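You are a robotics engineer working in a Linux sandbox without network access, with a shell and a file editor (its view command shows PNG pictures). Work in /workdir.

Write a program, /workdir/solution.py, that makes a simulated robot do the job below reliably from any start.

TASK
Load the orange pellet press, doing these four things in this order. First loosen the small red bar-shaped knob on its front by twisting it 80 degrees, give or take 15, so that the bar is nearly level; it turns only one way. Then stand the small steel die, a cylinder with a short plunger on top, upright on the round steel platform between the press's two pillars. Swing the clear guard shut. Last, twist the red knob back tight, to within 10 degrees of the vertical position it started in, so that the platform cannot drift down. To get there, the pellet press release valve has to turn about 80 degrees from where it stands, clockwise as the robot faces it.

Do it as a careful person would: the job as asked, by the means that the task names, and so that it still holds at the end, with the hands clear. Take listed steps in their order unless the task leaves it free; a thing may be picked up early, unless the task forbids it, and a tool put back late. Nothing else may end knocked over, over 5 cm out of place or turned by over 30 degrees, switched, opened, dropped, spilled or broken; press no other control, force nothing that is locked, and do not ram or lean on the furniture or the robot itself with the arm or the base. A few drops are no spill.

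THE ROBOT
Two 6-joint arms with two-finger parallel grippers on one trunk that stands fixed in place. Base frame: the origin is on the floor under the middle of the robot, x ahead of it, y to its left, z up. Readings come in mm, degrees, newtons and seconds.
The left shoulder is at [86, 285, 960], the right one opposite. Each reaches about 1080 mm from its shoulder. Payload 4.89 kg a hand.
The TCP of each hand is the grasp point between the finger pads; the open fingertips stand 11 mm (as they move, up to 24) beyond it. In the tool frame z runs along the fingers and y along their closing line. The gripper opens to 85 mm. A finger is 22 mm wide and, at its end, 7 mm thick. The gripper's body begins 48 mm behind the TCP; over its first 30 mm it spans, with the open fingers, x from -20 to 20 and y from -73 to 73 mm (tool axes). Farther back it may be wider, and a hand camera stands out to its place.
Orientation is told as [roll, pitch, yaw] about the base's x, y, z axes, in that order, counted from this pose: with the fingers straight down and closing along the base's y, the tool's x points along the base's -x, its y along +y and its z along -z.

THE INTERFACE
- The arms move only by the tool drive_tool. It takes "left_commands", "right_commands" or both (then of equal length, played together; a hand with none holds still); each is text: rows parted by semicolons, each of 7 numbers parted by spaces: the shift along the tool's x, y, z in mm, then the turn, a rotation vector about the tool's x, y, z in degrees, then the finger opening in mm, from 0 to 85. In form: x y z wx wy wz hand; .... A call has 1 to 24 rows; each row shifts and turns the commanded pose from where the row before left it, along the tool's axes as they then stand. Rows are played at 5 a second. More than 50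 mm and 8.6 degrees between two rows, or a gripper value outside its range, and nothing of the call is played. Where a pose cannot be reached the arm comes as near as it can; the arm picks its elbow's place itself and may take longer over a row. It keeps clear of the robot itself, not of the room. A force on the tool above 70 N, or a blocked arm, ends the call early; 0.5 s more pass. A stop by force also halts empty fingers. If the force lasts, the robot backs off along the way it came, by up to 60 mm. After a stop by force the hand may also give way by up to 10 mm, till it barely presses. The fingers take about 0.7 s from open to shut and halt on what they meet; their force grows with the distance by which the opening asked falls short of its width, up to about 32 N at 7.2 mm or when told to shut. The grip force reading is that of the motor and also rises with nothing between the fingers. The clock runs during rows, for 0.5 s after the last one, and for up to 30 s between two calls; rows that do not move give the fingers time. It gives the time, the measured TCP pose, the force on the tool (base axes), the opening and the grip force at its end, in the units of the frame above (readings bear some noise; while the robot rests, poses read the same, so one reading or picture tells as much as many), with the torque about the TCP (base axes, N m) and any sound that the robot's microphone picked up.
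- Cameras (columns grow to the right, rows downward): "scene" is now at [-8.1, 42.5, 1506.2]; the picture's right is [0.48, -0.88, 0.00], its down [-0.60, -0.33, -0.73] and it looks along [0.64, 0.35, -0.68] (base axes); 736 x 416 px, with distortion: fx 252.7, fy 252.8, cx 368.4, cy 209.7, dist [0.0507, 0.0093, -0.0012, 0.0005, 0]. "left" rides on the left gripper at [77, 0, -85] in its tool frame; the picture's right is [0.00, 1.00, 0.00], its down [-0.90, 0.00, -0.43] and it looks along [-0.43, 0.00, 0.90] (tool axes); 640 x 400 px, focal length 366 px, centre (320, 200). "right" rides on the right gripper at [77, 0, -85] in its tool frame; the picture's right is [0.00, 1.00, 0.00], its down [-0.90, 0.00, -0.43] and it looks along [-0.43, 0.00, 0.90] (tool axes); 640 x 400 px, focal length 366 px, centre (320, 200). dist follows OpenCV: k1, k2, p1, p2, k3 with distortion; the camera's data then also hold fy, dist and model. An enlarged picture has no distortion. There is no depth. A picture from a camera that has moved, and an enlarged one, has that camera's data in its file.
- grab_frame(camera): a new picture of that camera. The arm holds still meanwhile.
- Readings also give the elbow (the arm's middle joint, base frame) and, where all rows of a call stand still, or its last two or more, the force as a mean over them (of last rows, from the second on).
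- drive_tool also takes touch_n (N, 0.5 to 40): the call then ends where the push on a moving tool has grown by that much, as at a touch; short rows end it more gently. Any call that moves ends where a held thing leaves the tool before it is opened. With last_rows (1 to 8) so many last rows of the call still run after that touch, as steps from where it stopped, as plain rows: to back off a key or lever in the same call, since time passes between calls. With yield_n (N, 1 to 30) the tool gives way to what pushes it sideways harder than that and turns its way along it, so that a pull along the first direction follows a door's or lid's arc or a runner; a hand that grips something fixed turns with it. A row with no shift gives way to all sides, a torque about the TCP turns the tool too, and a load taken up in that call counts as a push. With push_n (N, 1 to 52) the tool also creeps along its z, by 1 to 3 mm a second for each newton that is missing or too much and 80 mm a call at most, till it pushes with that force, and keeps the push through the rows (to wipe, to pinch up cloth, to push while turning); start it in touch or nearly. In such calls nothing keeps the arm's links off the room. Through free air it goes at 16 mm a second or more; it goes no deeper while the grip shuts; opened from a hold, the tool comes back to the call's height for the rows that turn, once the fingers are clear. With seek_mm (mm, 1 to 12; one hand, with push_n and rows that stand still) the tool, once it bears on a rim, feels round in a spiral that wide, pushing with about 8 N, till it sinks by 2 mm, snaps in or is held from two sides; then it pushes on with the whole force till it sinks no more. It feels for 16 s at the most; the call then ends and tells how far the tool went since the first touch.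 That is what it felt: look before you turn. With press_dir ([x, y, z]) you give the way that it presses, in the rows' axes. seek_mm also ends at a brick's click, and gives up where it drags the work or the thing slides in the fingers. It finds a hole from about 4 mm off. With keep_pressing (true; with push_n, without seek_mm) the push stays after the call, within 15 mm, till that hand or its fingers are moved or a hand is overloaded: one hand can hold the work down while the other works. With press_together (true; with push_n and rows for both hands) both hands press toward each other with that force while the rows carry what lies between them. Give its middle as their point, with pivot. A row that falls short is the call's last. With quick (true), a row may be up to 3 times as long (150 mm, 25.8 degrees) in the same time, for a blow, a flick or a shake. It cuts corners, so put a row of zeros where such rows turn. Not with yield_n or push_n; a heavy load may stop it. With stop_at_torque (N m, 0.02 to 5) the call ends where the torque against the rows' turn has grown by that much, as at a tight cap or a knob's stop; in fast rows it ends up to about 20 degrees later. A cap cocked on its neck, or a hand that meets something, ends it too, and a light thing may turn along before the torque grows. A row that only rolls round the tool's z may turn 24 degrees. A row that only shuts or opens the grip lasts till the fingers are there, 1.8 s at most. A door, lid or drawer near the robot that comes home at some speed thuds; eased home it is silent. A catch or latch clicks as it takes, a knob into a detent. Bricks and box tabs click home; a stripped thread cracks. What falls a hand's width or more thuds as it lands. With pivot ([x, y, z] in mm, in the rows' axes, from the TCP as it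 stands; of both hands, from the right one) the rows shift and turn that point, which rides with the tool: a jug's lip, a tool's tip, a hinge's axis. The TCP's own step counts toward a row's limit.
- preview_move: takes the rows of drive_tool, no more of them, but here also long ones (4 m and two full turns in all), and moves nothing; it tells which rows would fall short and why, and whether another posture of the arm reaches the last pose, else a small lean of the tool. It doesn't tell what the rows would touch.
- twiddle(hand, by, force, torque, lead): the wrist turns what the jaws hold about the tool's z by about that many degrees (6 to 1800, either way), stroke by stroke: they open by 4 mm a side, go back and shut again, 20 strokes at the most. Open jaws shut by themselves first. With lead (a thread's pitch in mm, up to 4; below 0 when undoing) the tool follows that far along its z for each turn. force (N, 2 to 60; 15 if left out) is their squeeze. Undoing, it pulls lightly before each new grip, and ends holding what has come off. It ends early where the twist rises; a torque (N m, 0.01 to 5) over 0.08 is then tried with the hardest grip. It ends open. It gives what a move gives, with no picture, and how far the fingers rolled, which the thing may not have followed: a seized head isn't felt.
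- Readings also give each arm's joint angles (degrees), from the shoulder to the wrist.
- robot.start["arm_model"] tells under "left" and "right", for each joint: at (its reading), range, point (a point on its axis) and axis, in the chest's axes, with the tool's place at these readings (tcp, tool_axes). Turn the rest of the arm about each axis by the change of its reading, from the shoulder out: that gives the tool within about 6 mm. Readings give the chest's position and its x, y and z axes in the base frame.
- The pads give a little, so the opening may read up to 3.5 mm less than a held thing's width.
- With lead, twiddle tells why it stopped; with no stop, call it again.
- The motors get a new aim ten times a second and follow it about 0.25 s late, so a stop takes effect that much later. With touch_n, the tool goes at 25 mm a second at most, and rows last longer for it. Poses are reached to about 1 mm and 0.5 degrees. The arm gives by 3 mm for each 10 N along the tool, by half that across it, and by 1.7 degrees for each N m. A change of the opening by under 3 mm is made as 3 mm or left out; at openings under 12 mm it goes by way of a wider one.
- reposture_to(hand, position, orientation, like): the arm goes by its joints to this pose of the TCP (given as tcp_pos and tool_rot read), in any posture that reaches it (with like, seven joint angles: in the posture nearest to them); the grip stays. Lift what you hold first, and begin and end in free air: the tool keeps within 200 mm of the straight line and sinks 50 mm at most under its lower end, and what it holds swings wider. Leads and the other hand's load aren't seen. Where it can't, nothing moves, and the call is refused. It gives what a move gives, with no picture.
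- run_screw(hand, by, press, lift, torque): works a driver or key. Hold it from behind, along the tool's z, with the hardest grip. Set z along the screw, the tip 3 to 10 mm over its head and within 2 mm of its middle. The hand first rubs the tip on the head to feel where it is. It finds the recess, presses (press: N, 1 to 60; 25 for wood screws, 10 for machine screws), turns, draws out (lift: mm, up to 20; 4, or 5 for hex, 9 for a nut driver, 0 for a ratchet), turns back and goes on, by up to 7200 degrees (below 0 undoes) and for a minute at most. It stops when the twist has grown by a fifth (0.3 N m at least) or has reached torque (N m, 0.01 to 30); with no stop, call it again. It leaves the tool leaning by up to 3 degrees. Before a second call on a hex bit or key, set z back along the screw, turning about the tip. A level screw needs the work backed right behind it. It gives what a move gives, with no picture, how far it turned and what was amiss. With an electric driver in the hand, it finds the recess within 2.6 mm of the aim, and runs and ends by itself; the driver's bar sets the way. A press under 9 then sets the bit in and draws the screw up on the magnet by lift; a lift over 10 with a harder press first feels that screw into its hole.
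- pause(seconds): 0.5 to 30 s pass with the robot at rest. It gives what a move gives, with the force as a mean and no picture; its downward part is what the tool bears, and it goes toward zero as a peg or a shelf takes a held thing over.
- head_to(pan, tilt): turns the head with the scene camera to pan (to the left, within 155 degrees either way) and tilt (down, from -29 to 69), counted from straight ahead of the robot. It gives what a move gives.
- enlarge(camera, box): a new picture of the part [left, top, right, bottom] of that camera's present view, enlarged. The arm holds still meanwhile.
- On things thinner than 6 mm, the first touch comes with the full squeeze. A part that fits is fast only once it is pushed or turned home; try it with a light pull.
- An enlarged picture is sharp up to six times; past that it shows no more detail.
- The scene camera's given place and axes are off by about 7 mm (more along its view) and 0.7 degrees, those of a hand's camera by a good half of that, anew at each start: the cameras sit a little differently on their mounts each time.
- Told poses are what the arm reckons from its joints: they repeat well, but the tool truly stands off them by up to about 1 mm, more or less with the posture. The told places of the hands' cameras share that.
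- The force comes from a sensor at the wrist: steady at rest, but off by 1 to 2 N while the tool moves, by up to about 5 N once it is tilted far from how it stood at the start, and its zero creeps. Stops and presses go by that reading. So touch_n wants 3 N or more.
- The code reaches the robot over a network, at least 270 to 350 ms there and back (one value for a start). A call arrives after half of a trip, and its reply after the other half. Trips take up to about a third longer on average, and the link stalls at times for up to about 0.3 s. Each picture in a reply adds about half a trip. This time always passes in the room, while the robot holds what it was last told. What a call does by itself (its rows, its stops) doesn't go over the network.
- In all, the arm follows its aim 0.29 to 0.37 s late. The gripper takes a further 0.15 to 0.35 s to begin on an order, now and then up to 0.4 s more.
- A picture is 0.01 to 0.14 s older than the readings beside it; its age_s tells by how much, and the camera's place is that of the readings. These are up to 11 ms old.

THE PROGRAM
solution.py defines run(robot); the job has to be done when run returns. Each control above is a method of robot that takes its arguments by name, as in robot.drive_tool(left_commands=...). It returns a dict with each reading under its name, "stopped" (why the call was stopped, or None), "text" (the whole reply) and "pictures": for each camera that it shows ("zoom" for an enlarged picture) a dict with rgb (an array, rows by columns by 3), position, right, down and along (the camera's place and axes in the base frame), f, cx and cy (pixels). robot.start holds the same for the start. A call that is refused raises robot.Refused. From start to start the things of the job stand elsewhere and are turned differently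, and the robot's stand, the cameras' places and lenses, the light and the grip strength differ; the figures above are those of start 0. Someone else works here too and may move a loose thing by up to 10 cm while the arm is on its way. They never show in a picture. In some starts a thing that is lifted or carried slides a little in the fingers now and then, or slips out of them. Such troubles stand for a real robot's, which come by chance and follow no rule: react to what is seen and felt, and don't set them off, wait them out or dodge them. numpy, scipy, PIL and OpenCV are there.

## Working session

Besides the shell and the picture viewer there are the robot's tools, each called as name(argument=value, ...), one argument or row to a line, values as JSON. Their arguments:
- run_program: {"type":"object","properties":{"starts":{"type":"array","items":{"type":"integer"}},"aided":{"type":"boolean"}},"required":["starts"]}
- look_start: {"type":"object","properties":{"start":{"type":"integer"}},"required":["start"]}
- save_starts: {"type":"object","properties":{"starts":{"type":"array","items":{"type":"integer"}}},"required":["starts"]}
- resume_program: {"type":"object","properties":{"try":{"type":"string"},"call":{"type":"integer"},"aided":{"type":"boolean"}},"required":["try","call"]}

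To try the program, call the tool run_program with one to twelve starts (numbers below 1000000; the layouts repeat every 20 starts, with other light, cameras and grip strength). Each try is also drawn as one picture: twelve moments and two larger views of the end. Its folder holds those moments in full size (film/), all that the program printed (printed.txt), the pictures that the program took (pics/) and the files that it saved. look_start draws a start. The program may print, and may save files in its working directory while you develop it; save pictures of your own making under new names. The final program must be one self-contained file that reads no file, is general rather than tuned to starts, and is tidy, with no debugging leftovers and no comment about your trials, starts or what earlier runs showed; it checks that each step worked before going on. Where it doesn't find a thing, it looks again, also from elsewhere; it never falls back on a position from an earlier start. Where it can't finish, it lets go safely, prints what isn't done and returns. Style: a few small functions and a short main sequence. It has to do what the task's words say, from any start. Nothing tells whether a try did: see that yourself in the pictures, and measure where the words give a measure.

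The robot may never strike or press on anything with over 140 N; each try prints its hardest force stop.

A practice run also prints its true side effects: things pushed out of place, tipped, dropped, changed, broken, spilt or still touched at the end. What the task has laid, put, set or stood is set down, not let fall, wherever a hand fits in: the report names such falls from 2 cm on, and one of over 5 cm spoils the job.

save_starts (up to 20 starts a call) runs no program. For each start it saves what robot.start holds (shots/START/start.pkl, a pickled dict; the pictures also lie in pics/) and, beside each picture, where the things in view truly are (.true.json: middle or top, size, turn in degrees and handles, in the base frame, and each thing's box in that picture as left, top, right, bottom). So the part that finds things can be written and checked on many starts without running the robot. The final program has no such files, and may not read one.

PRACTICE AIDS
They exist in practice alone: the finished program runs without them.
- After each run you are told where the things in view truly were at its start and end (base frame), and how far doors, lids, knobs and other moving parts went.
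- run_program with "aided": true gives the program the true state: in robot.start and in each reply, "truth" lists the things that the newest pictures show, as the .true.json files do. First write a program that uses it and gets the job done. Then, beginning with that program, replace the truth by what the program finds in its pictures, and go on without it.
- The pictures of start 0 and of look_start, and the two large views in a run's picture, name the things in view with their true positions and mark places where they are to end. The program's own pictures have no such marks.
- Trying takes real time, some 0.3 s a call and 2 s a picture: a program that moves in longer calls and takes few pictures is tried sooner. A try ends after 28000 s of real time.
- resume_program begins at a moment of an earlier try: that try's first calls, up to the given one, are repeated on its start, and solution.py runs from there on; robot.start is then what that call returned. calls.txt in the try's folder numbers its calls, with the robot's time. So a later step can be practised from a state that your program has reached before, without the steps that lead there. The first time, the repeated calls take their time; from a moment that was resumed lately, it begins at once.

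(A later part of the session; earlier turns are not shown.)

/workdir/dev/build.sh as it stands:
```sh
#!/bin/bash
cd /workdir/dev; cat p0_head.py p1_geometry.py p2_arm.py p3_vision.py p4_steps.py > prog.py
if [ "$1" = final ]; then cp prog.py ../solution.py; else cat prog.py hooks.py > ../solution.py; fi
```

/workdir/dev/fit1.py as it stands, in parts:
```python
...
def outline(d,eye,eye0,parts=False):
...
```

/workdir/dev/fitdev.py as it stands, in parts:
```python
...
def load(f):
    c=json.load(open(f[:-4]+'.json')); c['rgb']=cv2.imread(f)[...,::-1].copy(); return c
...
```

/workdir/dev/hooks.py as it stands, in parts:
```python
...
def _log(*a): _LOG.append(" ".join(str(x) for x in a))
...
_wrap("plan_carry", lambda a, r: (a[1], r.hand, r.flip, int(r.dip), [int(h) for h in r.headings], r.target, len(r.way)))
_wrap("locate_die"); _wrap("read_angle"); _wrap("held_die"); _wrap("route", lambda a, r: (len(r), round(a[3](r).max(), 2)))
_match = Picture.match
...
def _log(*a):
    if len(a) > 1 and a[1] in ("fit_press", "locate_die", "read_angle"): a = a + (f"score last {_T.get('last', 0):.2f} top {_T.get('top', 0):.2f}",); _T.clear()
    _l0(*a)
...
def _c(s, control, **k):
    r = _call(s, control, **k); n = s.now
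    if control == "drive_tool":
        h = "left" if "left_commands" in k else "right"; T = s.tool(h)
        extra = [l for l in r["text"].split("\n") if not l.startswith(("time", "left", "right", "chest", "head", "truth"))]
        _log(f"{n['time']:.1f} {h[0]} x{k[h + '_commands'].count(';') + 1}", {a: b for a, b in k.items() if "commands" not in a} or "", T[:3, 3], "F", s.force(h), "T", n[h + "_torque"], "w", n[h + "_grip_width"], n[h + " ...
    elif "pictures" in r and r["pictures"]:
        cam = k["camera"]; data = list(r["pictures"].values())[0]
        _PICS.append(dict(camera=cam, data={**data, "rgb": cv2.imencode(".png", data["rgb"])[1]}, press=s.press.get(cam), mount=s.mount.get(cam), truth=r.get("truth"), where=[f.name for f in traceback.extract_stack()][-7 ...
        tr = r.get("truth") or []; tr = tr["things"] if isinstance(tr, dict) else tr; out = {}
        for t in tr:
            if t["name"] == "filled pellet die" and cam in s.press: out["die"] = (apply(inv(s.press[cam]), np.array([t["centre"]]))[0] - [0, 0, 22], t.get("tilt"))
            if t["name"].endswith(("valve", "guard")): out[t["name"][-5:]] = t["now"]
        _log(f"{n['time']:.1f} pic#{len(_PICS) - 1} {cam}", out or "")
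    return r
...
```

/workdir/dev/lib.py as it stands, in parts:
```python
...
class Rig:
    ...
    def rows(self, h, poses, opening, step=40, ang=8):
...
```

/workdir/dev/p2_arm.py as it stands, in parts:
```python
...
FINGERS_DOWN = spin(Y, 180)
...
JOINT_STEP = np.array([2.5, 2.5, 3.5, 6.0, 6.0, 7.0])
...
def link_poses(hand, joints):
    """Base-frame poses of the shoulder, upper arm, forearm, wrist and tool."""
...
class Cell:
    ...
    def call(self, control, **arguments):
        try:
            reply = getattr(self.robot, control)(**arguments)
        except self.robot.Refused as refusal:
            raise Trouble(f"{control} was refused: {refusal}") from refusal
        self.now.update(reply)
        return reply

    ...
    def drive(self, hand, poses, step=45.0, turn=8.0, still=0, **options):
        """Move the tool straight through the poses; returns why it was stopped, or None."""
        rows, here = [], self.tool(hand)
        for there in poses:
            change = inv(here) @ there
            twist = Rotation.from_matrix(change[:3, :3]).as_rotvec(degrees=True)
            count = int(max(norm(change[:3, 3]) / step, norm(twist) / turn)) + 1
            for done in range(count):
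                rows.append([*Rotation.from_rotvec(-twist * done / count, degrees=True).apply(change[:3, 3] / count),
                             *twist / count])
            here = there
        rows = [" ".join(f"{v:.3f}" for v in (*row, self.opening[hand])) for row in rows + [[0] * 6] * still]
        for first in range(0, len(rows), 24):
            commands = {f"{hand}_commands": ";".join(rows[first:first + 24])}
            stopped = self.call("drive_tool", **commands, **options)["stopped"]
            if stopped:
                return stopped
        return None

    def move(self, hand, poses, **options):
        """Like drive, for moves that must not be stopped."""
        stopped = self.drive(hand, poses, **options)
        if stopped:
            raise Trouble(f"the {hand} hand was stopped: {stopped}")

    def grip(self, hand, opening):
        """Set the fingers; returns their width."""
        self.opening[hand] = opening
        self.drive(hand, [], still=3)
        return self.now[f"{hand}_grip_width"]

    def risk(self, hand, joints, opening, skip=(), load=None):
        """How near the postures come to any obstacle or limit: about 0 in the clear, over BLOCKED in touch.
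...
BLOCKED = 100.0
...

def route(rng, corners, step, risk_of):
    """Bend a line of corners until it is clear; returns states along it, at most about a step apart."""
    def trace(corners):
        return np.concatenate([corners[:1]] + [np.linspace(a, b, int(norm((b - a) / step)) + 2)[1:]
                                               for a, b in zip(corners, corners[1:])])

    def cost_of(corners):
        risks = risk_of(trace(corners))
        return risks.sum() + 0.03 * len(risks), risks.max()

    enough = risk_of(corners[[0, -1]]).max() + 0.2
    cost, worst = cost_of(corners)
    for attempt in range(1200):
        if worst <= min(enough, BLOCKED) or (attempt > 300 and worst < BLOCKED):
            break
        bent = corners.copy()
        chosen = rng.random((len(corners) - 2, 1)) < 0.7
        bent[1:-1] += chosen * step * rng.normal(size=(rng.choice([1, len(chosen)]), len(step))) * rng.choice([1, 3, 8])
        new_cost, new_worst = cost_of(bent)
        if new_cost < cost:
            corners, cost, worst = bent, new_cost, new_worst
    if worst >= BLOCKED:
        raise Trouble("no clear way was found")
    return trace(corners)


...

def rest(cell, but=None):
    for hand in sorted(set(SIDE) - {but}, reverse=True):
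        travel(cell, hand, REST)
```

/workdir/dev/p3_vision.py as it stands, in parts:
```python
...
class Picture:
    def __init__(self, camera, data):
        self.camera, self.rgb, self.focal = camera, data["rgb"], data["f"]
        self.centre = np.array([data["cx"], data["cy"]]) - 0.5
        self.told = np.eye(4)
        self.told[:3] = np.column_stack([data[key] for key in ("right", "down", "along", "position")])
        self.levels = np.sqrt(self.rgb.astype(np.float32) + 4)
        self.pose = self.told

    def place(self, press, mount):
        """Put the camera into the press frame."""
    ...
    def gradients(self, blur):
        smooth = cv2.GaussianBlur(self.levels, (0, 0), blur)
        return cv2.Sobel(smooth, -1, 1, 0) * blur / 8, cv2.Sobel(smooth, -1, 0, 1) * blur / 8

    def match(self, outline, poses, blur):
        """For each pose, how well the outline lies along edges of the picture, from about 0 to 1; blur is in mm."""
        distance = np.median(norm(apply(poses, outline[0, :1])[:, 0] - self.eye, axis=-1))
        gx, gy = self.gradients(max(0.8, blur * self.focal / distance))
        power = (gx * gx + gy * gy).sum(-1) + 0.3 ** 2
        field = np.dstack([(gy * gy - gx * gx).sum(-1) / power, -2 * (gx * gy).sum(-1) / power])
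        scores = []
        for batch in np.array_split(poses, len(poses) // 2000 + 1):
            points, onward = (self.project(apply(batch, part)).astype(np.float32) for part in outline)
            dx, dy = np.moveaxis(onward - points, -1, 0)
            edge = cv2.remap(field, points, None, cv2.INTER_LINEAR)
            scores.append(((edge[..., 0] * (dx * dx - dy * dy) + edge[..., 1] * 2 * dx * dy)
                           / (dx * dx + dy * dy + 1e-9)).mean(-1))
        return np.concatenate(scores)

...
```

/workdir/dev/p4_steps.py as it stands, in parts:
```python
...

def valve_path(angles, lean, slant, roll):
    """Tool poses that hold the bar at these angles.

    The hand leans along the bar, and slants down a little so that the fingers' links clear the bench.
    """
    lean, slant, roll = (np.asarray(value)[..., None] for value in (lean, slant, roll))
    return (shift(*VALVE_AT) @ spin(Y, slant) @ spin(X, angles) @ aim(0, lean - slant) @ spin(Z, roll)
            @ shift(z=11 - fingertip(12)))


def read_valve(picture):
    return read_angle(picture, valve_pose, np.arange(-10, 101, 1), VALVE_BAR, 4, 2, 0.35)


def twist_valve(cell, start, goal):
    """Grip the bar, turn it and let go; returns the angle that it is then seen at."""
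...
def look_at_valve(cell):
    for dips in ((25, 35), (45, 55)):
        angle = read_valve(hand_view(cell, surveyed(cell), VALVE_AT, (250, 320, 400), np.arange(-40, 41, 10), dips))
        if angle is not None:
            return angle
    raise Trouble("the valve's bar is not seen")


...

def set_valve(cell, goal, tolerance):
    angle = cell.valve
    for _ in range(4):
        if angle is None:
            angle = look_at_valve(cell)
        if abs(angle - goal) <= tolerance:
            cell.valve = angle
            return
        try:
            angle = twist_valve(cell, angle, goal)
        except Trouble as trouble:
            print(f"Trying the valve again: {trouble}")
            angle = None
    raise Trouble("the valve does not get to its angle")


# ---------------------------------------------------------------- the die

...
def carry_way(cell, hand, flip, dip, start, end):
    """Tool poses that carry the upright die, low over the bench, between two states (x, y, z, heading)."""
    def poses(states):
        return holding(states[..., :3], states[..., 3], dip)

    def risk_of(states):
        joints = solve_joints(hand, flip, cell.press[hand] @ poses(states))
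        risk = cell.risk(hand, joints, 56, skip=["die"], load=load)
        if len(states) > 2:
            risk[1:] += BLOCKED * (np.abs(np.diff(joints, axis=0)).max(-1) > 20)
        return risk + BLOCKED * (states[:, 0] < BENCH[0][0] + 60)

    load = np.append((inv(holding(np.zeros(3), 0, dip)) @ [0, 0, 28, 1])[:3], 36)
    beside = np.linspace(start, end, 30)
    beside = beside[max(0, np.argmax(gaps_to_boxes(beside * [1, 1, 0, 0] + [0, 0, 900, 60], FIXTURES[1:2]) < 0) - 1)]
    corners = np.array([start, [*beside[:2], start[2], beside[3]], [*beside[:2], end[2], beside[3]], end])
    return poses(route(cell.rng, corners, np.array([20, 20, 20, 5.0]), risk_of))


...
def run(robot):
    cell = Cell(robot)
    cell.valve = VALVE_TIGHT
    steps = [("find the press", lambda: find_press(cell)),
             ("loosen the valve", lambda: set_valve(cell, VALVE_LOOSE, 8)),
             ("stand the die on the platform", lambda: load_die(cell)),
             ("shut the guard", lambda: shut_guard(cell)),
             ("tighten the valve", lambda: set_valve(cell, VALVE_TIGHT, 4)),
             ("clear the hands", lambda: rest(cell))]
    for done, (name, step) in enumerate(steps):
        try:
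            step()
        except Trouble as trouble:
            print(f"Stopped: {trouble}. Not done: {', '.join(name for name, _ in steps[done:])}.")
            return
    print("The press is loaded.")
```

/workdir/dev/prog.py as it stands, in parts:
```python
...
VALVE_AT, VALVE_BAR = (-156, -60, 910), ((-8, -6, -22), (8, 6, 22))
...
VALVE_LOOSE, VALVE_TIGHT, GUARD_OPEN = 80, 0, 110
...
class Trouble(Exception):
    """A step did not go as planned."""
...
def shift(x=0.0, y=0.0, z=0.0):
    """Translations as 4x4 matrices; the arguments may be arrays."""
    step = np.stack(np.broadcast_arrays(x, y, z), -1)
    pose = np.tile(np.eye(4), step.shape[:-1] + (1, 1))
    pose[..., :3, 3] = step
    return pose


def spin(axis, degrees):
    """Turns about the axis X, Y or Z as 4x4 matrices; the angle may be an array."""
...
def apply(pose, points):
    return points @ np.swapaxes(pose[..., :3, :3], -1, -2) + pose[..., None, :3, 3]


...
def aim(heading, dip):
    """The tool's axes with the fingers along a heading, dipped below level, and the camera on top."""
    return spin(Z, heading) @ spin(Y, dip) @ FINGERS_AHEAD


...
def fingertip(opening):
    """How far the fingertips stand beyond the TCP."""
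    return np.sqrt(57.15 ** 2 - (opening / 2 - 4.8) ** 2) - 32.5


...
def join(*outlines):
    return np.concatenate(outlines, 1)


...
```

View /workdir/runs/007_start3/film.png

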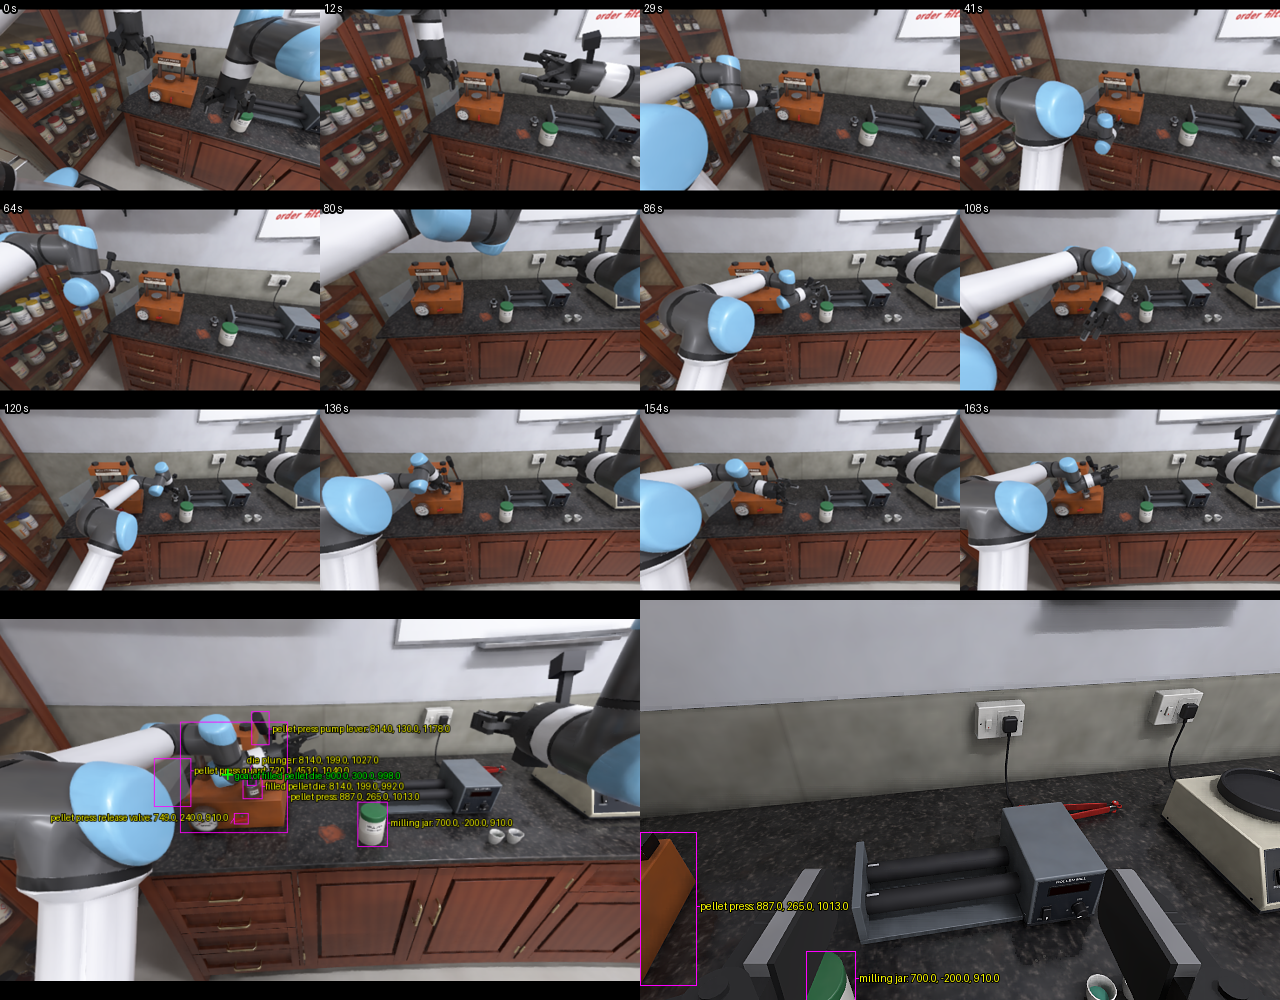

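```bash
cd /workdir/runs/007_start3; tail -n 6 calls.txt | cut -c1-700; tail -n 3 log.txt; ls pics | head -30
```

```text
46 144.8 s drive_tool
47 146.8 s drive_tool
48 147.1 s grab_frame
49 153.9 s drive_tool
50 155.9 s drive_tool
51 162.4 s drive_tool
153.9 l x24  [-337.6 -297.7 1144.4] F [ 2.8 -1.8 -3.8] T [-0.52, 0.17, -0.42] w 79.9 0.1  
155.9 l x24  [-359.7 -379.8 1136.1] F [ 2.3 -2.  -3.3] T [-0.49, 0.08, -0.38] w 79.9 0.2  
162.4 l x24  [-126.5 -309.9 1166.8] F [ 2.3 -8.2 -2. ] T [-0.27, -0.23, -0.4] w 80.5 0.1 stopped in row 20 (left hand): the force on the tool passed its limit at 109 N (the readings are from after the stop); the commanded pose is now the measured one ['stops so far: 1, the hardest at 109 N', 'stopped in row 20 (left hand): the force on the tool passed its limit at 109 N (the readings are from after the stop); the commanded pose is now the measured one']
000_left.json
000_left.png
000_right.json
000_right.png
000_scene.json
000_scene.png
001_scene.json
001_scene.png
003_zoom.json
003_zoom.png
010_left.json
010_left.png
013_left.json
013_left.png
026_left.json
026_left.png
031_zoom.json
031_zoom.png
040_left.json
040_left.png
050_left.json
050_left.png
053_left.json
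053_left.png
059_left.json
059_left.png
065_left.json
065_left.png
```

```bash
cd /workdir; cat > solution.py <<'E'
def run(robot):
    print(robot.start["text"]); print(robot.start["stopped"])
E
```

```text
(no output)
```

resume_program(
  try="runs/007_start3",
  call=50,
)

```text
start 3: the program ran to its end; ended at 156 s after 0 calls; force stops 0; side effects: none; picture: runs/008_start3/film.png
truly, at the start (base frame, mm): pellet press release valve middle [749.0, 240.0, 910.0], turned to 0.0 degrees (shut 0.0, open 90.0); filled pellet die middle [838.0, -136.0, 872.0], turned -80.0 degrees; pellet press ram top [900.0, 300.0, 998.0], turned -90.0 degrees; pellet press guard middle [720.0, 453.0, 1040.0], turned to 110.0 degrees (shut 0.0, open 110.0)
truly, at the end (base frame, mm): pellet press release valve middle [749.0, 240.0, 910.0], turned to 78.6 degrees (shut 0.0, open 90.0); pellet press guard middle [720.0, 453.0, 1040.0], turned to 110.0 degrees (shut 0.0, open 110.0); milling jar middle [700.0, -200.0, 910.0], turned -90.0 degrees; pellet press pump lever middle [814.0, 130.0, 1178.0], turned to -0.0 degrees (shut 0.0, open 32.0)
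truly, parts that move: pellet press release valve turns from 0 (shut) to 90 (open) degrees: 0 at the start, 0 to 78.6 on the way, 78.6 at the end; pellet press guard turns from 0 (shut) to 110 (open) degrees: 110 at the start, 110 to 110 on the way, 110 at the end; pellet press pump lever turns from 0 (shut) to 32 (open) degrees: -0 at the start, -0 to -0 on the way, -0 at the end; pellet press gauge needle turns from 0 (shut) to 245 (open) degrees: -0 at the start, -0 to -0 on the way, -0 at the end; pellet press ram slides from 0 (shut) to 16 (open) mm: -0 at the start, -0 to -0 on the way, -0 at the end; powder bench first top drawer slides from 0 (shut) to 370 (open) mm: 0 at the start, 0 to 0 on the way, 0 at the end; powder bench first upper drawer slides from 0 (shut) to 370 (open) mm: 0 at the start, 0 to 0 on the way, 0 at the end; roller mill idler roller turns from 0 (shut) to 360 (open) degrees: -0 at the start, -0 to -0 on the way, -0 at the end
time: 155.9
left_tcp_pos: [540.8, -80.2, 1136.2]
left_tool_rot: [90.0, -18.1, 166.7]
left_contact_force: [2.3, -2.0, -3.3]
left_torque: [-0.49, 0.08, -0.38]
left_grip_width: 79.9
left_finger_force: 0.0
left_joint angles: [13.3, 25.4, 0.0, 81.0, 30.9, 0.0, 122.6]
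left_elbow: [236.0, 371.1, 1344.0]
left hand out of reach, approached as far as the arm can: row 5 (row 5: the arm can't take that pose from this posture; short by 8.0 mm and 1.0 degrees)
right_tcp_pos: [486.9, -359.5, 1338.5]
right_tool_rot: [-1.0, 79.9, 168.9]
right_contact_force: [4.1, 0.5, 2.4]
right_torque: [0.12, 0.42, -0.27]
right_grip_width: 85.1
right_finger_force: 0.1
right_joint angles: [-10.0, -24.9, 0.0, 94.9, -30.1, -90.0, 0.2]
right_elbow: [-114.9, -382.1, 1344.8]
left joints allow a turn about the tool's z of: [360.0, -140.0]
chest position: [-0.0, -0.2, 960.0]
chest axes: [[1.0, -0.0001, 0.0001], [0.0001, 1.0, 0.0], [-0.0001, 0.0, 1.0]]
head pan, tilt: [-2.0, 36.0]
None
```

```bash
cd /workdir/dev; python - <<'E'
s=open('p2_arm.py').read()
old=s[s.index("def route("):s.index("def rest(")]
new='''def trace(corners, step):
    """States along a line of corners, at most a step apart."""
    return np.concatenate([corners[:1]] + [np.linspace(a, b, int(norm((b - a) / step)) + 2)[1:]
                                           for a, b in zip(corners, corners[1:])])


def route(rng, corners, step, risk_of):
    """Shift the inner corners of a line until it is clear."""
    def cost_of(corners):
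        risks = risk_of(trace(corners, step))
        return risks.sum() + 0.03 * len(risks), risks.max()

    enough = risk_of(corners[[0, -1]]).max() + 0.2
    cost, worst = cost_of(corners)
    for attempt in range(1200):
        if worst <= min(enough, BLOCKED) or (attempt > 300 and worst < BLOCKED):
            break
        bent = corners.copy()
        chosen = rng.random((len(corners) - 2, 1)) < 0.7
        bent[1:-1] += chosen * step * rng.normal(size=(rng.choice([1, len(chosen)]), len(step))) * rng.choice([1, 3, 8])
        new_cost, new_worst = cost_of(bent)
        if new_cost < cost:
            corners, cost, worst = bent, new_cost, new_worst
    if worst >= BLOCKED:
        raise Trouble("no clear way was found")
    return corners


def travel(cell, hand, goal):
    """Bring the empty hand to the joint angles, round whatever is in the way."""
    start = cell.joints(hand)
    if np.abs(start - goal).max() < 1.5:
        return
    corners = route(cell.rng, np.linspace(start, goal, 4), JOINT_STEP,
                    lambda joints: cell.risk(hand, joints, cell.opening[hand]))
    for joints in trace(corners, 12 * JOINT_STEP)[1:]:
        if abs(joints[4]) > 4:
            cell.reposture(hand, joints)


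'''
s=s.replace(old,new)
s=s.replace('''    def grip(self, hand, opening):''','''    def reposture(self, hand, joints):
        pose = link_poses(hand, joints)[-1] @ FINGERS_DOWN
        stopped = self.call("reposture_to", hand=hand, position=pose[:3, 3].tolist(), like=np.insert(joints, 2, 0).tolist(),
                            orientation=Rotation.from_matrix(pose[:3, :3]).as_euler("xyz", degrees=True).tolist())["stopped"]
        if stopped or np.abs(self.joints(hand) - joints).max() > 10:
            raise Trouble(f"the {hand} arm does not get where it should: {stopped or 'it took another posture'}")

    def grip(self, hand, opening):''')
old=s[s.index('        rows = [" ".join(f"{v:.3f}"'):s.index("    def move(")]
new='''        rows = [" ".join(f"{v:.3f}" for v in (*row, self.opening[hand])) for row in rows + [[0] * 6] * still]
        for first in range(0, len(rows), 24):
            reply = self.call("drive_tool", **{f"{hand}_commands": ";".join(rows[first:first + 24])}, **options)
            if "out of reach" in reply["text"]:
                raise Trouble(f"the {hand} hand fell short")
            if reply["stopped"]:
                return reply["stopped"]
        return None

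'''
s=s.replace(old,new)
open('p2_arm.py','w').write(s)
s=open('p4_steps.py').read()
s=s.replace("""    return poses(route(cell.rng, corners, np.array([20, 20, 20, 5.0]), risk_of))""","""    step = np.array([20, 20, 20, 5.0])
    return poses(trace(route(cell.rng, corners, step, risk_of), step))""")
open('p4_steps.py','w').write(s)
s=open('hooks.py').read()
s=s.replace("(len(r), round(a[3](r).max(), 2))","(len(trace(r, a[2])), round(float(a[3](trace(r, a[2])).max()), 2))")
s=s.replace("""if not l.startswith(("time", "left", "right", "chest", "head", "truth"))]""","""if not l.startswith(("time", "left_", "right_", "chest", "head", "truth", "left joints", "right joints", "stopped"))]""")
s=s.replace("""    elif "pictures" in r""","""    elif control == "reposture_to":
        h = k["hand"]; extra = [l for l in r["text"].split("\\n") if not l.startswith(("time", "left_", "right_", "chest", "head", "truth", "left joints", "right joints"))]
        _log(f"{n['time']:.1f} {h[0]} rep", s.joints(h), "err", np.abs(s.joints(h) - np.delete(k["like"], 2)).max().round(1), extra or "")
    elif "pictures" in r""")
s=s.replace("""r["stopped"] or "", extra""","""(r["stopped"] or "")[:75], extra""")
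open('hooks.py','w').write(s)
E
./build.sh
```

```text
(no output)
```

run_program(
  starts=[3],
  aided=true,
)

```text
start 3: the program crashed; ended at 8 s after 4 calls; force stops 0; side effects: none; picture: runs/009_start3/film.png
truly, at the start (base frame, mm): pellet press release valve middle [749.0, 240.0, 910.0], turned to 0.0 degrees (shut 0.0, open 90.0); filled pellet die middle [838.0, -136.0, 872.0], turned -80.0 degrees; pellet press ram top [900.0, 300.0, 998.0], turned -90.0 degrees; pellet press guard middle [720.0, 453.0, 1040.0], turned to 110.0 degrees (shut 0.0, open 110.0)
truly, at the end (base frame, mm): pellet press release valve middle [749.0, 240.0, 910.0], turned to 0.0 degrees (shut 0.0, open 90.0); pellet press ram top [900.0, 300.0, 998.0], turned -90.0 degrees; pellet press guard middle [720.0, 453.0, 1040.0], turned to 110.0 degrees (shut 0.0, open 110.0)
truly, parts that move: pellet press release valve turns from 0 (shut) to 90 (open) degrees: 0 at the start, 0 to 0 on the way, 0 at the end; pellet press guard turns from 0 (shut) to 110 (open) degrees: 110 at the start, 110 to 110 on the way, 110 at the end
t call last):
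  File "<frozen runpy>", line 203, in _run_module_as_main
  File "<frozen runpy>", line 88, in _run_code
  File "solution.py", line 1016, in run
    try: _run(robot)
         ~~~~^^^^^^^
  File "solution.py", line 961, in run
    step()
    ~~~~^^
  File "solution.py", line 954, in <lambda>
    ("loosen the valve", lambda: set_valve(cell, VALVE_LOOSE, 8)),
                                 ~~~~~~~~~^^^^^^^^^^^^^^^^^^^^^^
  File "solution.py", line 729, in set_valve
    angle = twist_valve(cell, angle, goal)
  File "solution.py", line 691, in twist_valve
    survey(cell, hand)
    ~~~~~~^^^^^^^^^^^^
  File "solution.py", line 587, in survey
    pictures = [hand_view(cell, [hand], (-80, -30, 1010), distances, np.arange(-60, 61, 10), dips, roll)
                ~~~~~~~~~^^^^^^^^^^^^^^^^^^^^^^^^^^^^^^^^^^^^^^^^^^^^^^^^^^^^^^^^^^^^^^^^^^^^^^^^^^^^^^^
  File "solution.py", line 528, in hand_view
    rest(cell, but=plan.hand)
    ~~~~^^^^^^^^^^^^^^^^^^^^^
  File "solution.py", line 356, in rest
    travel(cell, hand, REST)
    ~~~~~~^^^^^^^^^^^^^^^^^^
  File "solution.py", line 351, in travel
    cell.reposture(hand, joints)
    ~~~~~~~~~~~~~~^^^^^^^^^^^^^^
  File "solution.py", line 245, in reposture
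    stopped = self.call("reposture_to", hand=hand, position=pose[:3, 3].tolist(), like=np.insert(joints, 2, 0).tolist(),
              ~~~~~~~~~^^^^^^^^^^^^^^^^^^^^^^^^^^^^^^^^^^^^^^^^^^^^^^^^^^^^^^^^^^^^^^^^^^^^^^^^^^^^^^^^^^^^^^^^^^^^^^^^^
                        orientation=Rotation.from_matrix(pose[:3, :3]).as_euler("xyz", degrees=True).tolist())["stopped"]
                        ^^^^^^^^^^^^^^^^^^^^^^^^^^^^^^^^^^^^^^^^^^^^^^^^^^^^^^^^^^^^^^^^^^^^^^^^^^^^^^^^^^^^^^
  File "solution.py", line 1003, in _c
    _log(f"{n['time']:.1f} {h[0]} rep", s.joints(h), "err", np.abs(s.joints(h) - np.delete(k["like"], 2)).max().round(1), extra or "")
    ~~~~^^^^^^^^^^^^^^^^^^^^^^^^^^^^^^^^^^^^^^^^^^^^^^^^^^^^^^^^^^^^^^^^^^^^^^^^^^^^^^^^^^^^^^^^^^^^^^^^^^^^^^^^^^^^^^^^^^^^^^^^^^^^^^
  File "solution.py", line 992, in _log
    if len(a) > 1 and a[1] in ("fit_press", "locate_die", "read_angle"): a = a + (f"score last {_T.get('last', 0):.2f} top {_T.get('top', 0):.2f}",); _T.clear()
                      ^^^^^^^^^^^^^^^^^^^^^^^^^^^^^^^^^^^^^^^^^^^^^^^^^
ValueError: The truth value of an array with more than one element is ambiguous. Use a.any() or a.all()
```

```bash
cd /workdir/dev; sed -i 's/if len(a) > 1 and a\[1\] in (/if len(a) > 1 and isinstance(a[1], str) and a[1] in (/' hooks.py; ./build.sh; wc prog.py p*_*.py
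```

```text
  965  5643 44913 prog.py
   32   201  1201 p0_head.py
   39   155  1256 p1_geometry.py
  287  1802 14109 p2_arm.py
  309  1915 15523 p3_vision.py
  298  1570 12824 p4_steps.py
 1930 11286 89826 total
```

run_program(
  starts=[3],
  aided=true,
)

```text
start 3: the program ran to its end; ended at 113 s after 60 calls; force stops 0; side effects: none; picture: runs/010_start3/film.png
truly, at the start (base frame, mm): pellet press release valve middle [749.0, 240.0, 910.0], turned to 0.0 degrees (shut 0.0, open 90.0); filled pellet die middle [838.0, -136.0, 872.0], turned -80.0 degrees; pellet press ram top [900.0, 300.0, 998.0], turned -90.0 degrees; pellet press guard middle [720.0, 453.0, 1040.0], turned to 110.0 degrees (shut 0.0, open 110.0)
truly, at the end (base frame, mm): pellet press release valve middle [749.0, 240.0, 910.0], turned to 69.9 degrees (shut 0.0, open 90.0); filled pellet die middle [838.0, -136.0, 872.0], turned -80.0 degrees; pellet press ram top [900.0, 300.0, 998.0], turned -90.0 degrees; pellet press guard middle [720.0, 453.0, 1040.0], turned to 110.0 degrees (shut 0.0, open 110.0); pellet press gauge needle middle [742.0, 364.0, 910.0], turned to -0.0 degrees (shut 0.0, open 245.0); pellet press middle [887.0, 265.0, 1013.0], turned -90.0 degrees; pellet press ram middle [900.0, 300.0, 985.0], slid to -0.0 (shut 0.0, open 16.0); powder bench first top drawer middle [797.0, 296.0, 677.0], slid to 0.0 (shut 0.0, open 370.0); pellet press pump lever middle [814.0, 130.0, 1178.0], turned to -0.0 degrees (shut 0.0, open 32.0); die plunger middle [838.0, -136.0, 907.0], slid to 0.0 (shut 0.0, open 4.0); powder bench first upper drawer middle [797.0, 296.0, 516.0], slid to 0.0 (shut 0.0, open 370.0); milling jar middle [700.0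, -200.0, 910.0], turned -90.0 degrees
truly, parts that move: pellet press release valve turns from 0 (shut) to 90 (open) degrees: 0 at the start, 0 to 69.9 on the way, 69.9 at the end; pellet press guard turns from 0 (shut) to 110 (open) degrees: 110 at the start, 110 to 110 on the way, 110 at the end; pellet press pump lever turns from 0 (shut) to 32 (open) degrees: -0 at the start, -0 to -0 on the way, -0 at the end; pellet press gauge needle turns from 0 (shut) to 245 (open) degrees: -0 at the start, -0 to -0 on the way, -0 at the end; pellet press ram slides from 0 (shut) to 16 (open) mm: -0 at the start, -0 to -0 on the way, -0 at the end; powder bench first top drawer slides from 0 (shut) to 370 (open) mm: 0 at the start, 0 to 0 on the way, 0 at the end; powder bench first upper drawer slides from 0 (shut) to 370 (open) mm: 0 at the start, 0 to 0 on the way, 0 at the end; die plunger slides from 0 (shut) to 4 (open) mm: 0 at the start, 0 to 0 on the way, 0 at the end
Stopped: the valve does not get to its angle. Not done: loosen the valve, stand the die on the platform, shut the guard, tighten the valve, clear the hands.
```

```bash
cd /workdir/runs/010_start3; cut -c1-220 log.txt
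```

```text
0.0 pic#0 scene {'valve': 0.0, 'guard': 110.0}
1.8 pic#1 scene {'valve': 0.0, 'guard': 110.0}
  > fit_press (True, 'scene', [908.0, 309.12, 0.63], array([ 0.3, -2.7, -2.3])) cpu 3.9 score last 0.81 top 0.81
  > choose (np.float64(2.7), 'left', -1, 4, array([  6.3,  20.2, 118.3,  38.5, -96.8,   1.2])) cpu 0.1
  > choose (np.float64(0.35), 'left', -1, 55, array([-23.8, -26.6, 121.8,  -7.3, -57.5,  -6.8])) cpu 0.0
  > route (43, 0.0) cpu 0.0
8.0 r rep [27.1 -4.4 85.4 64.6 60.2 28.7] err 0.3 
9.7 r rep [19.6 -8.6 87.3 45.8 30.1 23.4] err 0.5 
11.9 r rep [  4.8 -16.7  91.    7.6 -29.9  11.5] err 0.1 
13.6 r rep [ -2.7 -20.9  93.2 -10.9 -59.8   6. ] err 0.3 
15.3 r rep [-10.2 -25.2  95.2 -29.7 -89.6   0.1] err 0.4 
  > route (34, 0.0) cpu 0.0
17.4 l rep [ -6.7 -19.1  91.4  38.1  41.   -1. ] err 0.2 
19.5 l rep [-15.3 -23.2 107.1  17.6  -8.2  -2. ] err 2.2 
21.6 l rep [-23.7 -26.5 121.8  -7.3 -57.5  -6.6] err 0.2 
21.6 pic#2 left {'valve': 0.0, 'die': (array([ -74.9, -444.3,  850. ]), 0), 'guard': 110.0}
  > choose (np.float64(0.17), 'left', -1, 39, array([-21.5,  -7.6, 103.5, -26.2, -51. , -85.6])) cpu 0.0
  > route (16, 0.0) cpu 0.0
23.7 l rep [-23.  -20.3 115.7 -13.7 -55.2 -32.8] err 0.1 
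25.4 l rep [-22.1 -13.9 109.6 -19.9 -53.3 -59.1] err 0.2 
27.0 l rep [-21.3  -7.4 103.3 -26.4 -51.3 -85.7] err 0.3 
27.0 pic#3 left {'valve': 0.0, 'die': (array([ -74.9, -444.3,  850. ]), 0), 'guard': 110.0}
  > fit_press (True, 'left', [901.04, 299.04, -0.12], array([1.9, 5.1, 4.3])) cpu 0.3 score last 0.75 top 0.77
  > route (28, 0.11) cpu 0.0
29.5 l rep [-11.8   1.6 108.7  -4.3 -66.5 -56.7] err 0.4 
31.2 l rep [ -2.3  10.7 113.7  16.7 -81.8 -27.7] err 0.4 
32.9 l rep [  7.   19.7 119.2  38.7 -96.8   1.2] err 0.1 
35.0 l x3  [-238.5  -59.8  924.6] F [-2.8 -2.4  1.9] T [0.08, 0.15, 0.32] w 30.4 0.1  
36.7 l x4  [-193.9  -59.9  916.9] F [-3.  -2.4  1.2] T [0.05, 0.04, 0.32] w 30.4 0.0  
38.7 l x5 {'touch_n': 8} [-168.8  -59.8  912.7] F [-3.2 -2.3  1.4] T [0.06, 0.06, 0.33] w 30.4 0.1  
40.6 l x3  [-169.1  -59.1  912.6] F [-3.2 -0.4  2. ] T [0.07, 0.11, 0.37] w 15.8 22.7  
46.3 l x24  [-169.9  -59.7  912.8] F [-3.8 -0.9  1.2] T [-0.45, -0.1, 0.96] w 18.5 22.5  
48.2 l x3  [-169.7  -60.5  912.8] F [-2.8 -2.7  1.2] T [0.07, 0.06, 0.36] w 30.0 0.0  
50.0 l x4  [-237.9  -60.3  924.4] F [-2.2 -2.3  1.2] T [0.04, 0.05, 0.31] w 30.0 0.0  
50.0 pic#4 left {'valve': 68.6, 'die': (array([ -62.1, -435.2,  850. ]), 0), 'guard': 110.0}
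  > read_angle 68 cpu 3.3 score last 0.09 top 0.71
  > choose (np.float64(2.35), 'left', -1, 4, array([  7. ,  19.7, 119.2,  38.8, -96.8, -66.8])) cpu 0.1
  > route (4, 0.36) cpu 0.0
55.1 l rep [  7.2  19.8 119.   38.7 -97.1 -74.6] err 0.2 
56.3 l rep [  7.1  19.8 119.1  38.7 -97.  -70.7] err 0.2 
57.5 l rep [  7.1  19.7 119.   38.6 -96.9 -66.7] err 0.2 
59.0 l x3  [-237.8  -60.1  924.3] F [-2.8 -2.3  1.3] T [0.09, 0.06, 0.31] w 30.0 0.0  
60.7 l x4  [-194.8  -60.2  916.8] F [-3.1 -1.9  1.3] T [0.09, 0.06, 0.26] w 30.0 0.1  
62.9 l x6 {'touch_n': 8} [-169.4  -60.1  912.8] F [-3.2 -2.6  1.3] T [0.08, 0.06, 0.35] w 30.0 0.1  
65.0 l x3  [-169.2  -60.   913.8] F [-3.2 -1.4  4.1] T [0.25, -0.23, 0.45] w 16.5 22.5  
67.5 l x8  [-169.4  -60.5  912.9] F [-3.3 -2.9  4.4] T [-0.47, -0.36, 0.48] w 18.2 23.1  
69.4 l x3  [-169.3  -60.4  913.1] F [-3.  -2.8  1.2] T [0.06, 0.06, 0.37] w 29.7 0.1  
71.2 l x4  [-238.1  -59.4  924.5] F [-2.2 -1.9  1.2] T [0.08, 0.08, 0.26] w 29.7 0.0  
71.2 pic#5 left {'valve': 69.5, 'die': (array([ -62.1, -435.2,  850. ]), 0), 'guard': 110.0}
  > read_angle 69 cpu 2.7 score last 0.09 top 0.72
  > choose (np.float64(2.34), 'left', -1, 4, array([  7. ,  19.7, 119.2,  38.8, -96.8, -67.8])) cpu 0.1
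  > route (4, 0.34) cpu 0.0
75.6 l rep [  6.8  19.6 119.2  38.7 -96.5 -75.2] err 0.2 
76.8 l rep [  7.   19.7 119.2  38.9 -96.9 -71.2] err 0.2 
78.0 l rep [  7.1  19.7 119.1  38.5 -97.  -67.8] err 0.3 
79.5 l x3  [-238.2  -59.6  924.3] F [-2.6 -2.8  1.1] T [0.08, 0.03, 0.37] w 29.7 0.0  
81.3 l x4  [-194.2  -60.3  917.4] F [-2.8 -2.6  1.2] T [0.06, 0.05, 0.36] w 29.7 0.1  
83.4 l x6 {'touch_n': 8} [-169.5  -60.2  912.1] F [-3.4 -2.1  0.9] T [0.06, 0.0, 0.3] w 29.7 0.1  
85.3 l x3  [-169.4  -59.4  913.6] F [-3.8 -0.7  4.1] T [0.21, -0.29, 0.41] w 16.5 23.0  
87.8 l x8  [-169.6  -60.6  912.9] F [-2.7 -4.5  3.3] T [-0.47, -0.17, 0.7] w 18.2 22.8  
89.8 l x3  [-169.4  -60.5  911.9] F [-3.  -2.2  1.2] T [0.04, 0.04, 0.31] w 29.7 0.0  
91.5 l x4  [-238.2  -60.9  923.8] F [-2.2 -2.   1.2] T [0.07, 0.09, 0.25] w 29.7 0.1  
91.5 pic#6 left {'valve': 69.7, 'die': (array([ -62.1, -435.2,  850. ]), 0), 'guard': 110.0}
  > read_angle 70 cpu 3.0 score last 0.11 top 0.70
  > choose (np.float64(2.34), 'left', -1, 4, array([  7. ,  19.7, 119.2,  38.8, -96.8, -68.8])) cpu 0.1
  > route (4, 0.4) cpu 0.0
96.2 l rep [  7.3  19.9 119.1  38.9 -97.4 -75.3] err 0.3 
97.4 l rep [  7.2  19.8 119.1  38.9 -97.2 -71.9] err 0.2 
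98.6 l rep [  7.2  19.7 119.1  39.  -97.2 -69. ] err 0.4 
100.1 l x3  [-238.2  -60.4  924.6] F [-2.8 -2.5  1. ] T [0.08, 0.03, 0.35] w 29.7 0.0  
101.9 l x4  [-194.3  -59.5  916.1] F [-3.5 -2.   1.3] T [0.05, 0.05, 0.26] w 29.7 0.1  
104.0 l x6 {'touch_n': 8} [-169.2  -59.8  913. ] F [-3.2 -2.5  1.8] T [0.06, 0.12, 0.35] w 29.7 0.1  
106.1 l x3  [-169.3  -59.7  913.9] F [-4.5  0.1  3.3] T [0.01, -0.23, 0.42] w 16.5 22.9  
108.6 l x8  [-169.5  -61.   913.2] F [-3.1 -3.6  3.5] T [-0.43, -0.44, 0.47] w 18.2 23.0  
110.5 l x3  [-168.9  -60.5  912.9] F [-3.1 -2.3  1.2] T [0.06, 0.04, 0.32] w 30.4 0.0  
112.3 l x4  [-238.6  -60.5  925.1] F [-2.7 -2.1  0.9] T [0.07, 0.03, 0.31] w 30.4 0.0  
112.3 pic#7 left {'valve': 69.9, 'die': (array([ -62.1, -435.2,  850. ]), 0), 'guard': 110.0}
  > read_angle 70 cpu 3.5 score last 0.11 top 0.71
```

```bash
cd /workdir; python - <<'E'
import json
for t in json.load(open('shots/3/pics/000_scene.true.json'))['things']:
    print(t)
E
ls runs/006_start0/pics | grep png | tr '\n' ' '; cat dev/e3.py | head -50
```

```text
{'name': 'pellet press release valve', 'centre': [749.0, 240.0, 910.0], 'handles': [[744.0, 240.0, 910.0]], 'moves': 'turns', 'axis': [1.0, 0.0, 0.0], 'pivot': [770.0, 240.0, 910.0], 'now': 0.0, 'shut_open': [0.0, 90.0], 'box': [391, 200, 398, 214]}
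{'name': 'filled pellet die', 'centre': [838.0, -136.0, 872.0], 'size': [56.0, 56.0, 45.0], 'yaw': -80.0, 'tilt': 0, 'foot_top_z': [850.0, 895.0], 'box': [511, 218, 530, 238]}
{'name': 'pellet press ram', 'top': [900.0, 300.0, 998.0], 'size': [50.0, 50.0], 'yaw': -90.0}
{'name': 'pellet press guard', 'centre': [720.0, 453.0, 1040.0], 'handles': [[649.0, 500.0, 1040.0]], 'moves': 'turns', 'axis': [0.0, 0.0, -1.0], 'pivot': [828.0, 413.0, 850.0], 'now': 110.0, 'shut_open': [0.0, 110.0], 'box': [291, 128, 351, 196]}
000_left.png 000_right.png 000_scene.png 009_left.png 012_left.png 016_left.png 019_left.png 021_left.png 024_left.png 026_left.png 029_left.png 031_left.png 034_left.png 039_right.png 041_right.png 044_right.png 048_right.png 050_right.png def run(robot):
    g = Rig(robot); log = []
    def snap(c):
        r = g.call("grab_frame", camera=c)
        log.append((c, r["pictures"][c], {k: v for k, v in g.now.items() if k not in ("pictures", "text")}))
    def joints(h, q1):
        q0 = np.array(g.now[h + "_joint angles"]); n = int(np.abs(q1 - q0).max() / 5) + 1
        r = g.drive(h, [fk(h, q0 + (q1 - q0) * t)[:2] for t in np.linspace(0, 1, n + 1)[1:]])
    def view(target, dist, az, el, roll):
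        C = aim(az, el, roll); R = C @ turn([0, 1, 0], 22)
        return np.array(target) - dist * C[:, 2] - R @ [77, 0, -85], R
    REST = np.array([-10, -25, 0, 95, -30, -90, 0.])
    joints("right", REST); joints("left", REST)
    T = (820, 220, 1010)
    for a in [(T, 400, 0, 30, 0), (T, 400, 0, 30, 90), (T, 400, 0, 25, -90), (T, 380, 0, 12, 0), (T, 400, 20, 28, 0), (T, 400, 30, 35, 70), ((744, 230, 915), 240, 0, 32, 0), ((744, 190, 915), 240, 25, 38, 0), ((880, 250, 1060), 270, 0, 15, 0), ((720, 400, 1040), 330, 25, 35, 0)]:
        p, R = view(*a); q = ik("left", p, R, -1); print(a, np.round(p), np.round(q))
        joints("left", q)
        snap("left")
    g.drive("left", [((480, 300, 1250), aim(0, 15))]); joints("left", REST)
    D = (966, -26, 885)
    for k, a in enumerate([(T, 430, 40, 35, 0), (T, 430, 40, 35, 80), ((880, 200, 1060), 420, 65, 20, 0), (D, 400, 10, 55, 0), (D, 200, 10, 55, 0), (D, 300, 10, 50, 70), (D, 210, 10, 45, 0)]):
        p, R = view(*a); q = ik("right", p, R, -1); print(a, np.round(p), np.round(q))
        if k == 3: g.drive("right", [((600, -120, 1200), aim(20, 15))])
        g.drive("right", [(p, R)]) if k else joints("right", q)
        snap("right")
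    pickle.dump(log, open("log.pkl", "wb"))
```

```bash
cd /workdir/dev; cat > show.py <<'E'
"""show.py run idx[:x0,y0,x1,y1] ... -> /tmp/show.png"""
import sys, pickle, cv2, numpy as np
run=sys.argv[1]; P=pickle.load(open(f'/workdir/runs/{run}/pics.pkl','rb')); ims=[]
for a in sys.argv[2:]:
    i,*b=a.split(':'); im=cv2.imdecode(P[int(i)]['data']['rgb'],1)[...,::-1]
    if b:
        x0,y0,x1,y1=map(int,b[0].split(',')); im=im[y0:y1,x0:x1]
    s=min(640/im.shape[1],400/im.shape[0]); im=cv2.resize(im,None,fx=s,fy=s,interpolation=cv2.INTER_CUBIC)
    c=np.zeros((400,640,3),np.uint8); c[:im.shape[0],:im.shape[1]]=im[:400,:640]; cv2.putText(c,i,(5,20),0,0.7,(0,255,255),2); ims.append(c)
if len(ims)%2 and len(ims)>1: ims.append(0*ims[0])
cv2.imwrite('/tmp/show.png',np.vstack([np.hstack(ims[i:i+2]) for i in range(0,len(ims),2)]))
E
python show.py 010_start3 2 3 4 4:220,120,420,280
```

```text
(no output)
```

View /tmp/show.png

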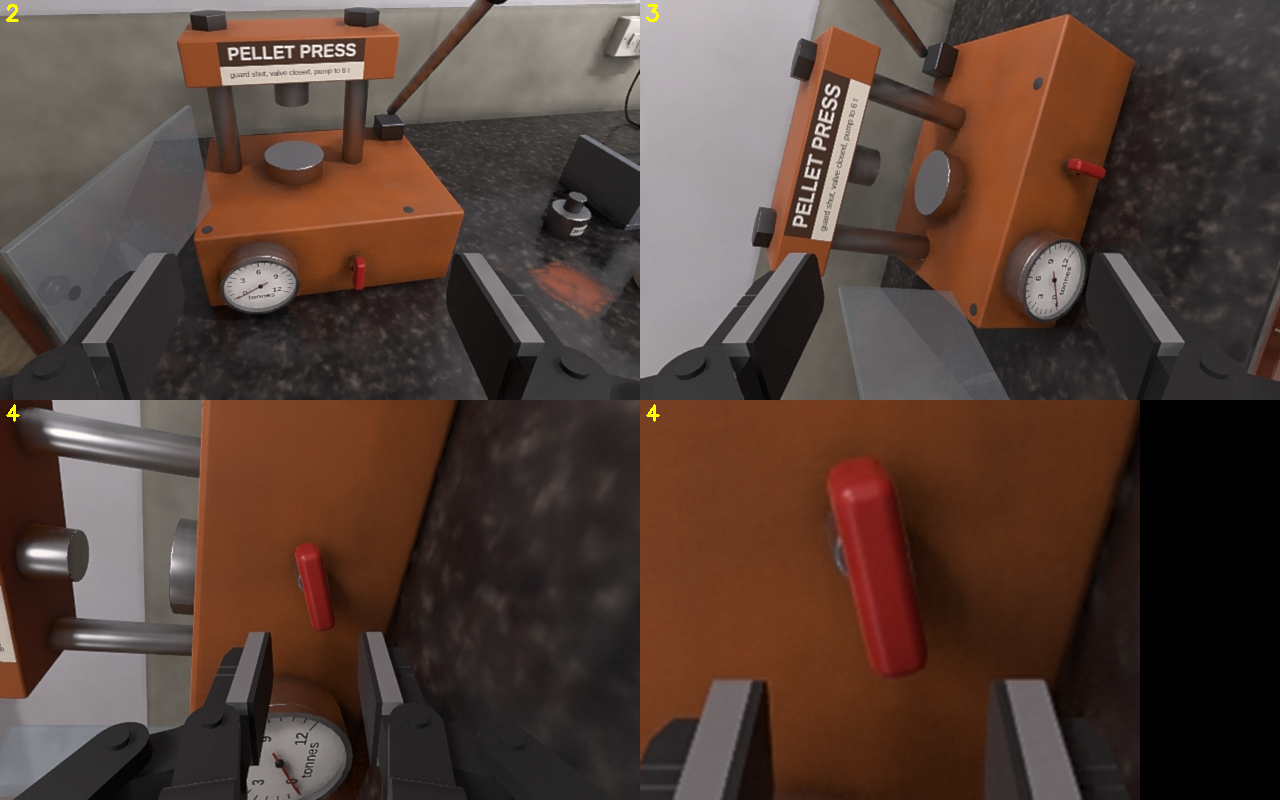

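```bash
cd /workdir/dev; python - <<'E'
s=open('p4_steps.py').read()
old=s[s.index("def valve_path("):s.index("def read_valve(")]
new='''def valve_path(angles, lean, slant, roll):
    """Tool poses that hold the bar at these angles, with the fingertips just short of its wider stem.

    The hand leans along the bar, and slants down a little so that the fingers' links clear the bench.
    """
    lean, slant, roll = (np.asarray(value)[..., None] for value in (lean, slant, roll))
    depth = 8 * np.cos(np.radians(lean)) - 5 * np.sin(np.radians(lean)) - 2.5
    return (shift(*VALVE_AT) @ spin(Y, slant) @ spin(X, angles) @ aim(0, lean - slant) @ spin(Z, roll)
            @ shift(z=depth - fingertip(12)))


'''
s=s.replace(old,new)
old=s[s.index("def set_valve("):s.index("# ---------------------------------------------------------------- the die")]
new='''def set_valve(cell, angle, goal, tolerance):
    """Turn the bar from its angle to the goal; what it lags behind the fingers is added to the next twist."""
    lag = 0
    for _ in range(5):
        try:
            angle = twist_valve(cell, angle, goal + lag)
            if angle is not None:
                lag = np.clip(lag + goal - angle, -12, 12)
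        except Trouble as trouble:
            print(f"Trying the valve again: {trouble}")
            angle = None
        if angle is None:
            angle = look_at_valve(cell)
        if abs(angle - goal) <= tolerance:
            cell.valve = angle
            return
    raise Trouble("the valve does not get to its angle")


'''
s=s.replace(old,new)
s=s.replace("set_valve(cell, VALVE_LOOSE, 8)","set_valve(cell, VALVE_TIGHT, VALVE_LOOSE, 8)").replace("set_valve(cell, VALVE_TIGHT, 4)","set_valve(cell, cell.valve, VALVE_TIGHT, 4)")
open('p4_steps.py','w').write(s)
s=open('p3_vision.py').read()
s=s.replace('''        self.pose = self.told

''','''        self.pose, self.fields = self.told, {}

''')
old=s[s.index("    def match("):s.index("        scores = []\n        for batch")]
new='''    def edge_field(self, blur):
        """For each pixel, the edge's direction as a doubled angle's cosine and sine, fading where there is none."""
        if blur not in self.fields:
            gx, gy = self.gradients(blur)
            power = (gx * gx + gy * gy).sum(-1) + 0.3 ** 2
            self.fields[blur] = np.dstack([(gy * gy - gx * gx).sum(-1) / power, -2 * (gx * gy).sum(-1) / power])
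        return self.fields[blur]

    def match(self, outline, poses, blur):
        """For each pose, how well the outline lies along edges of the picture, from about 0 to 1; blur is in mm."""
        distance = np.median(norm(apply(poses, outline[0, :1])[:, 0] - self.eye, axis=-1))
        field = self.edge_field(max(0.8, round(float(blur * self.focal / distance), 1)))
'''
s=s.replace(old,new)
open('p3_vision.py','w').write(s)
E
./build.sh
```

```text
(no output)
```

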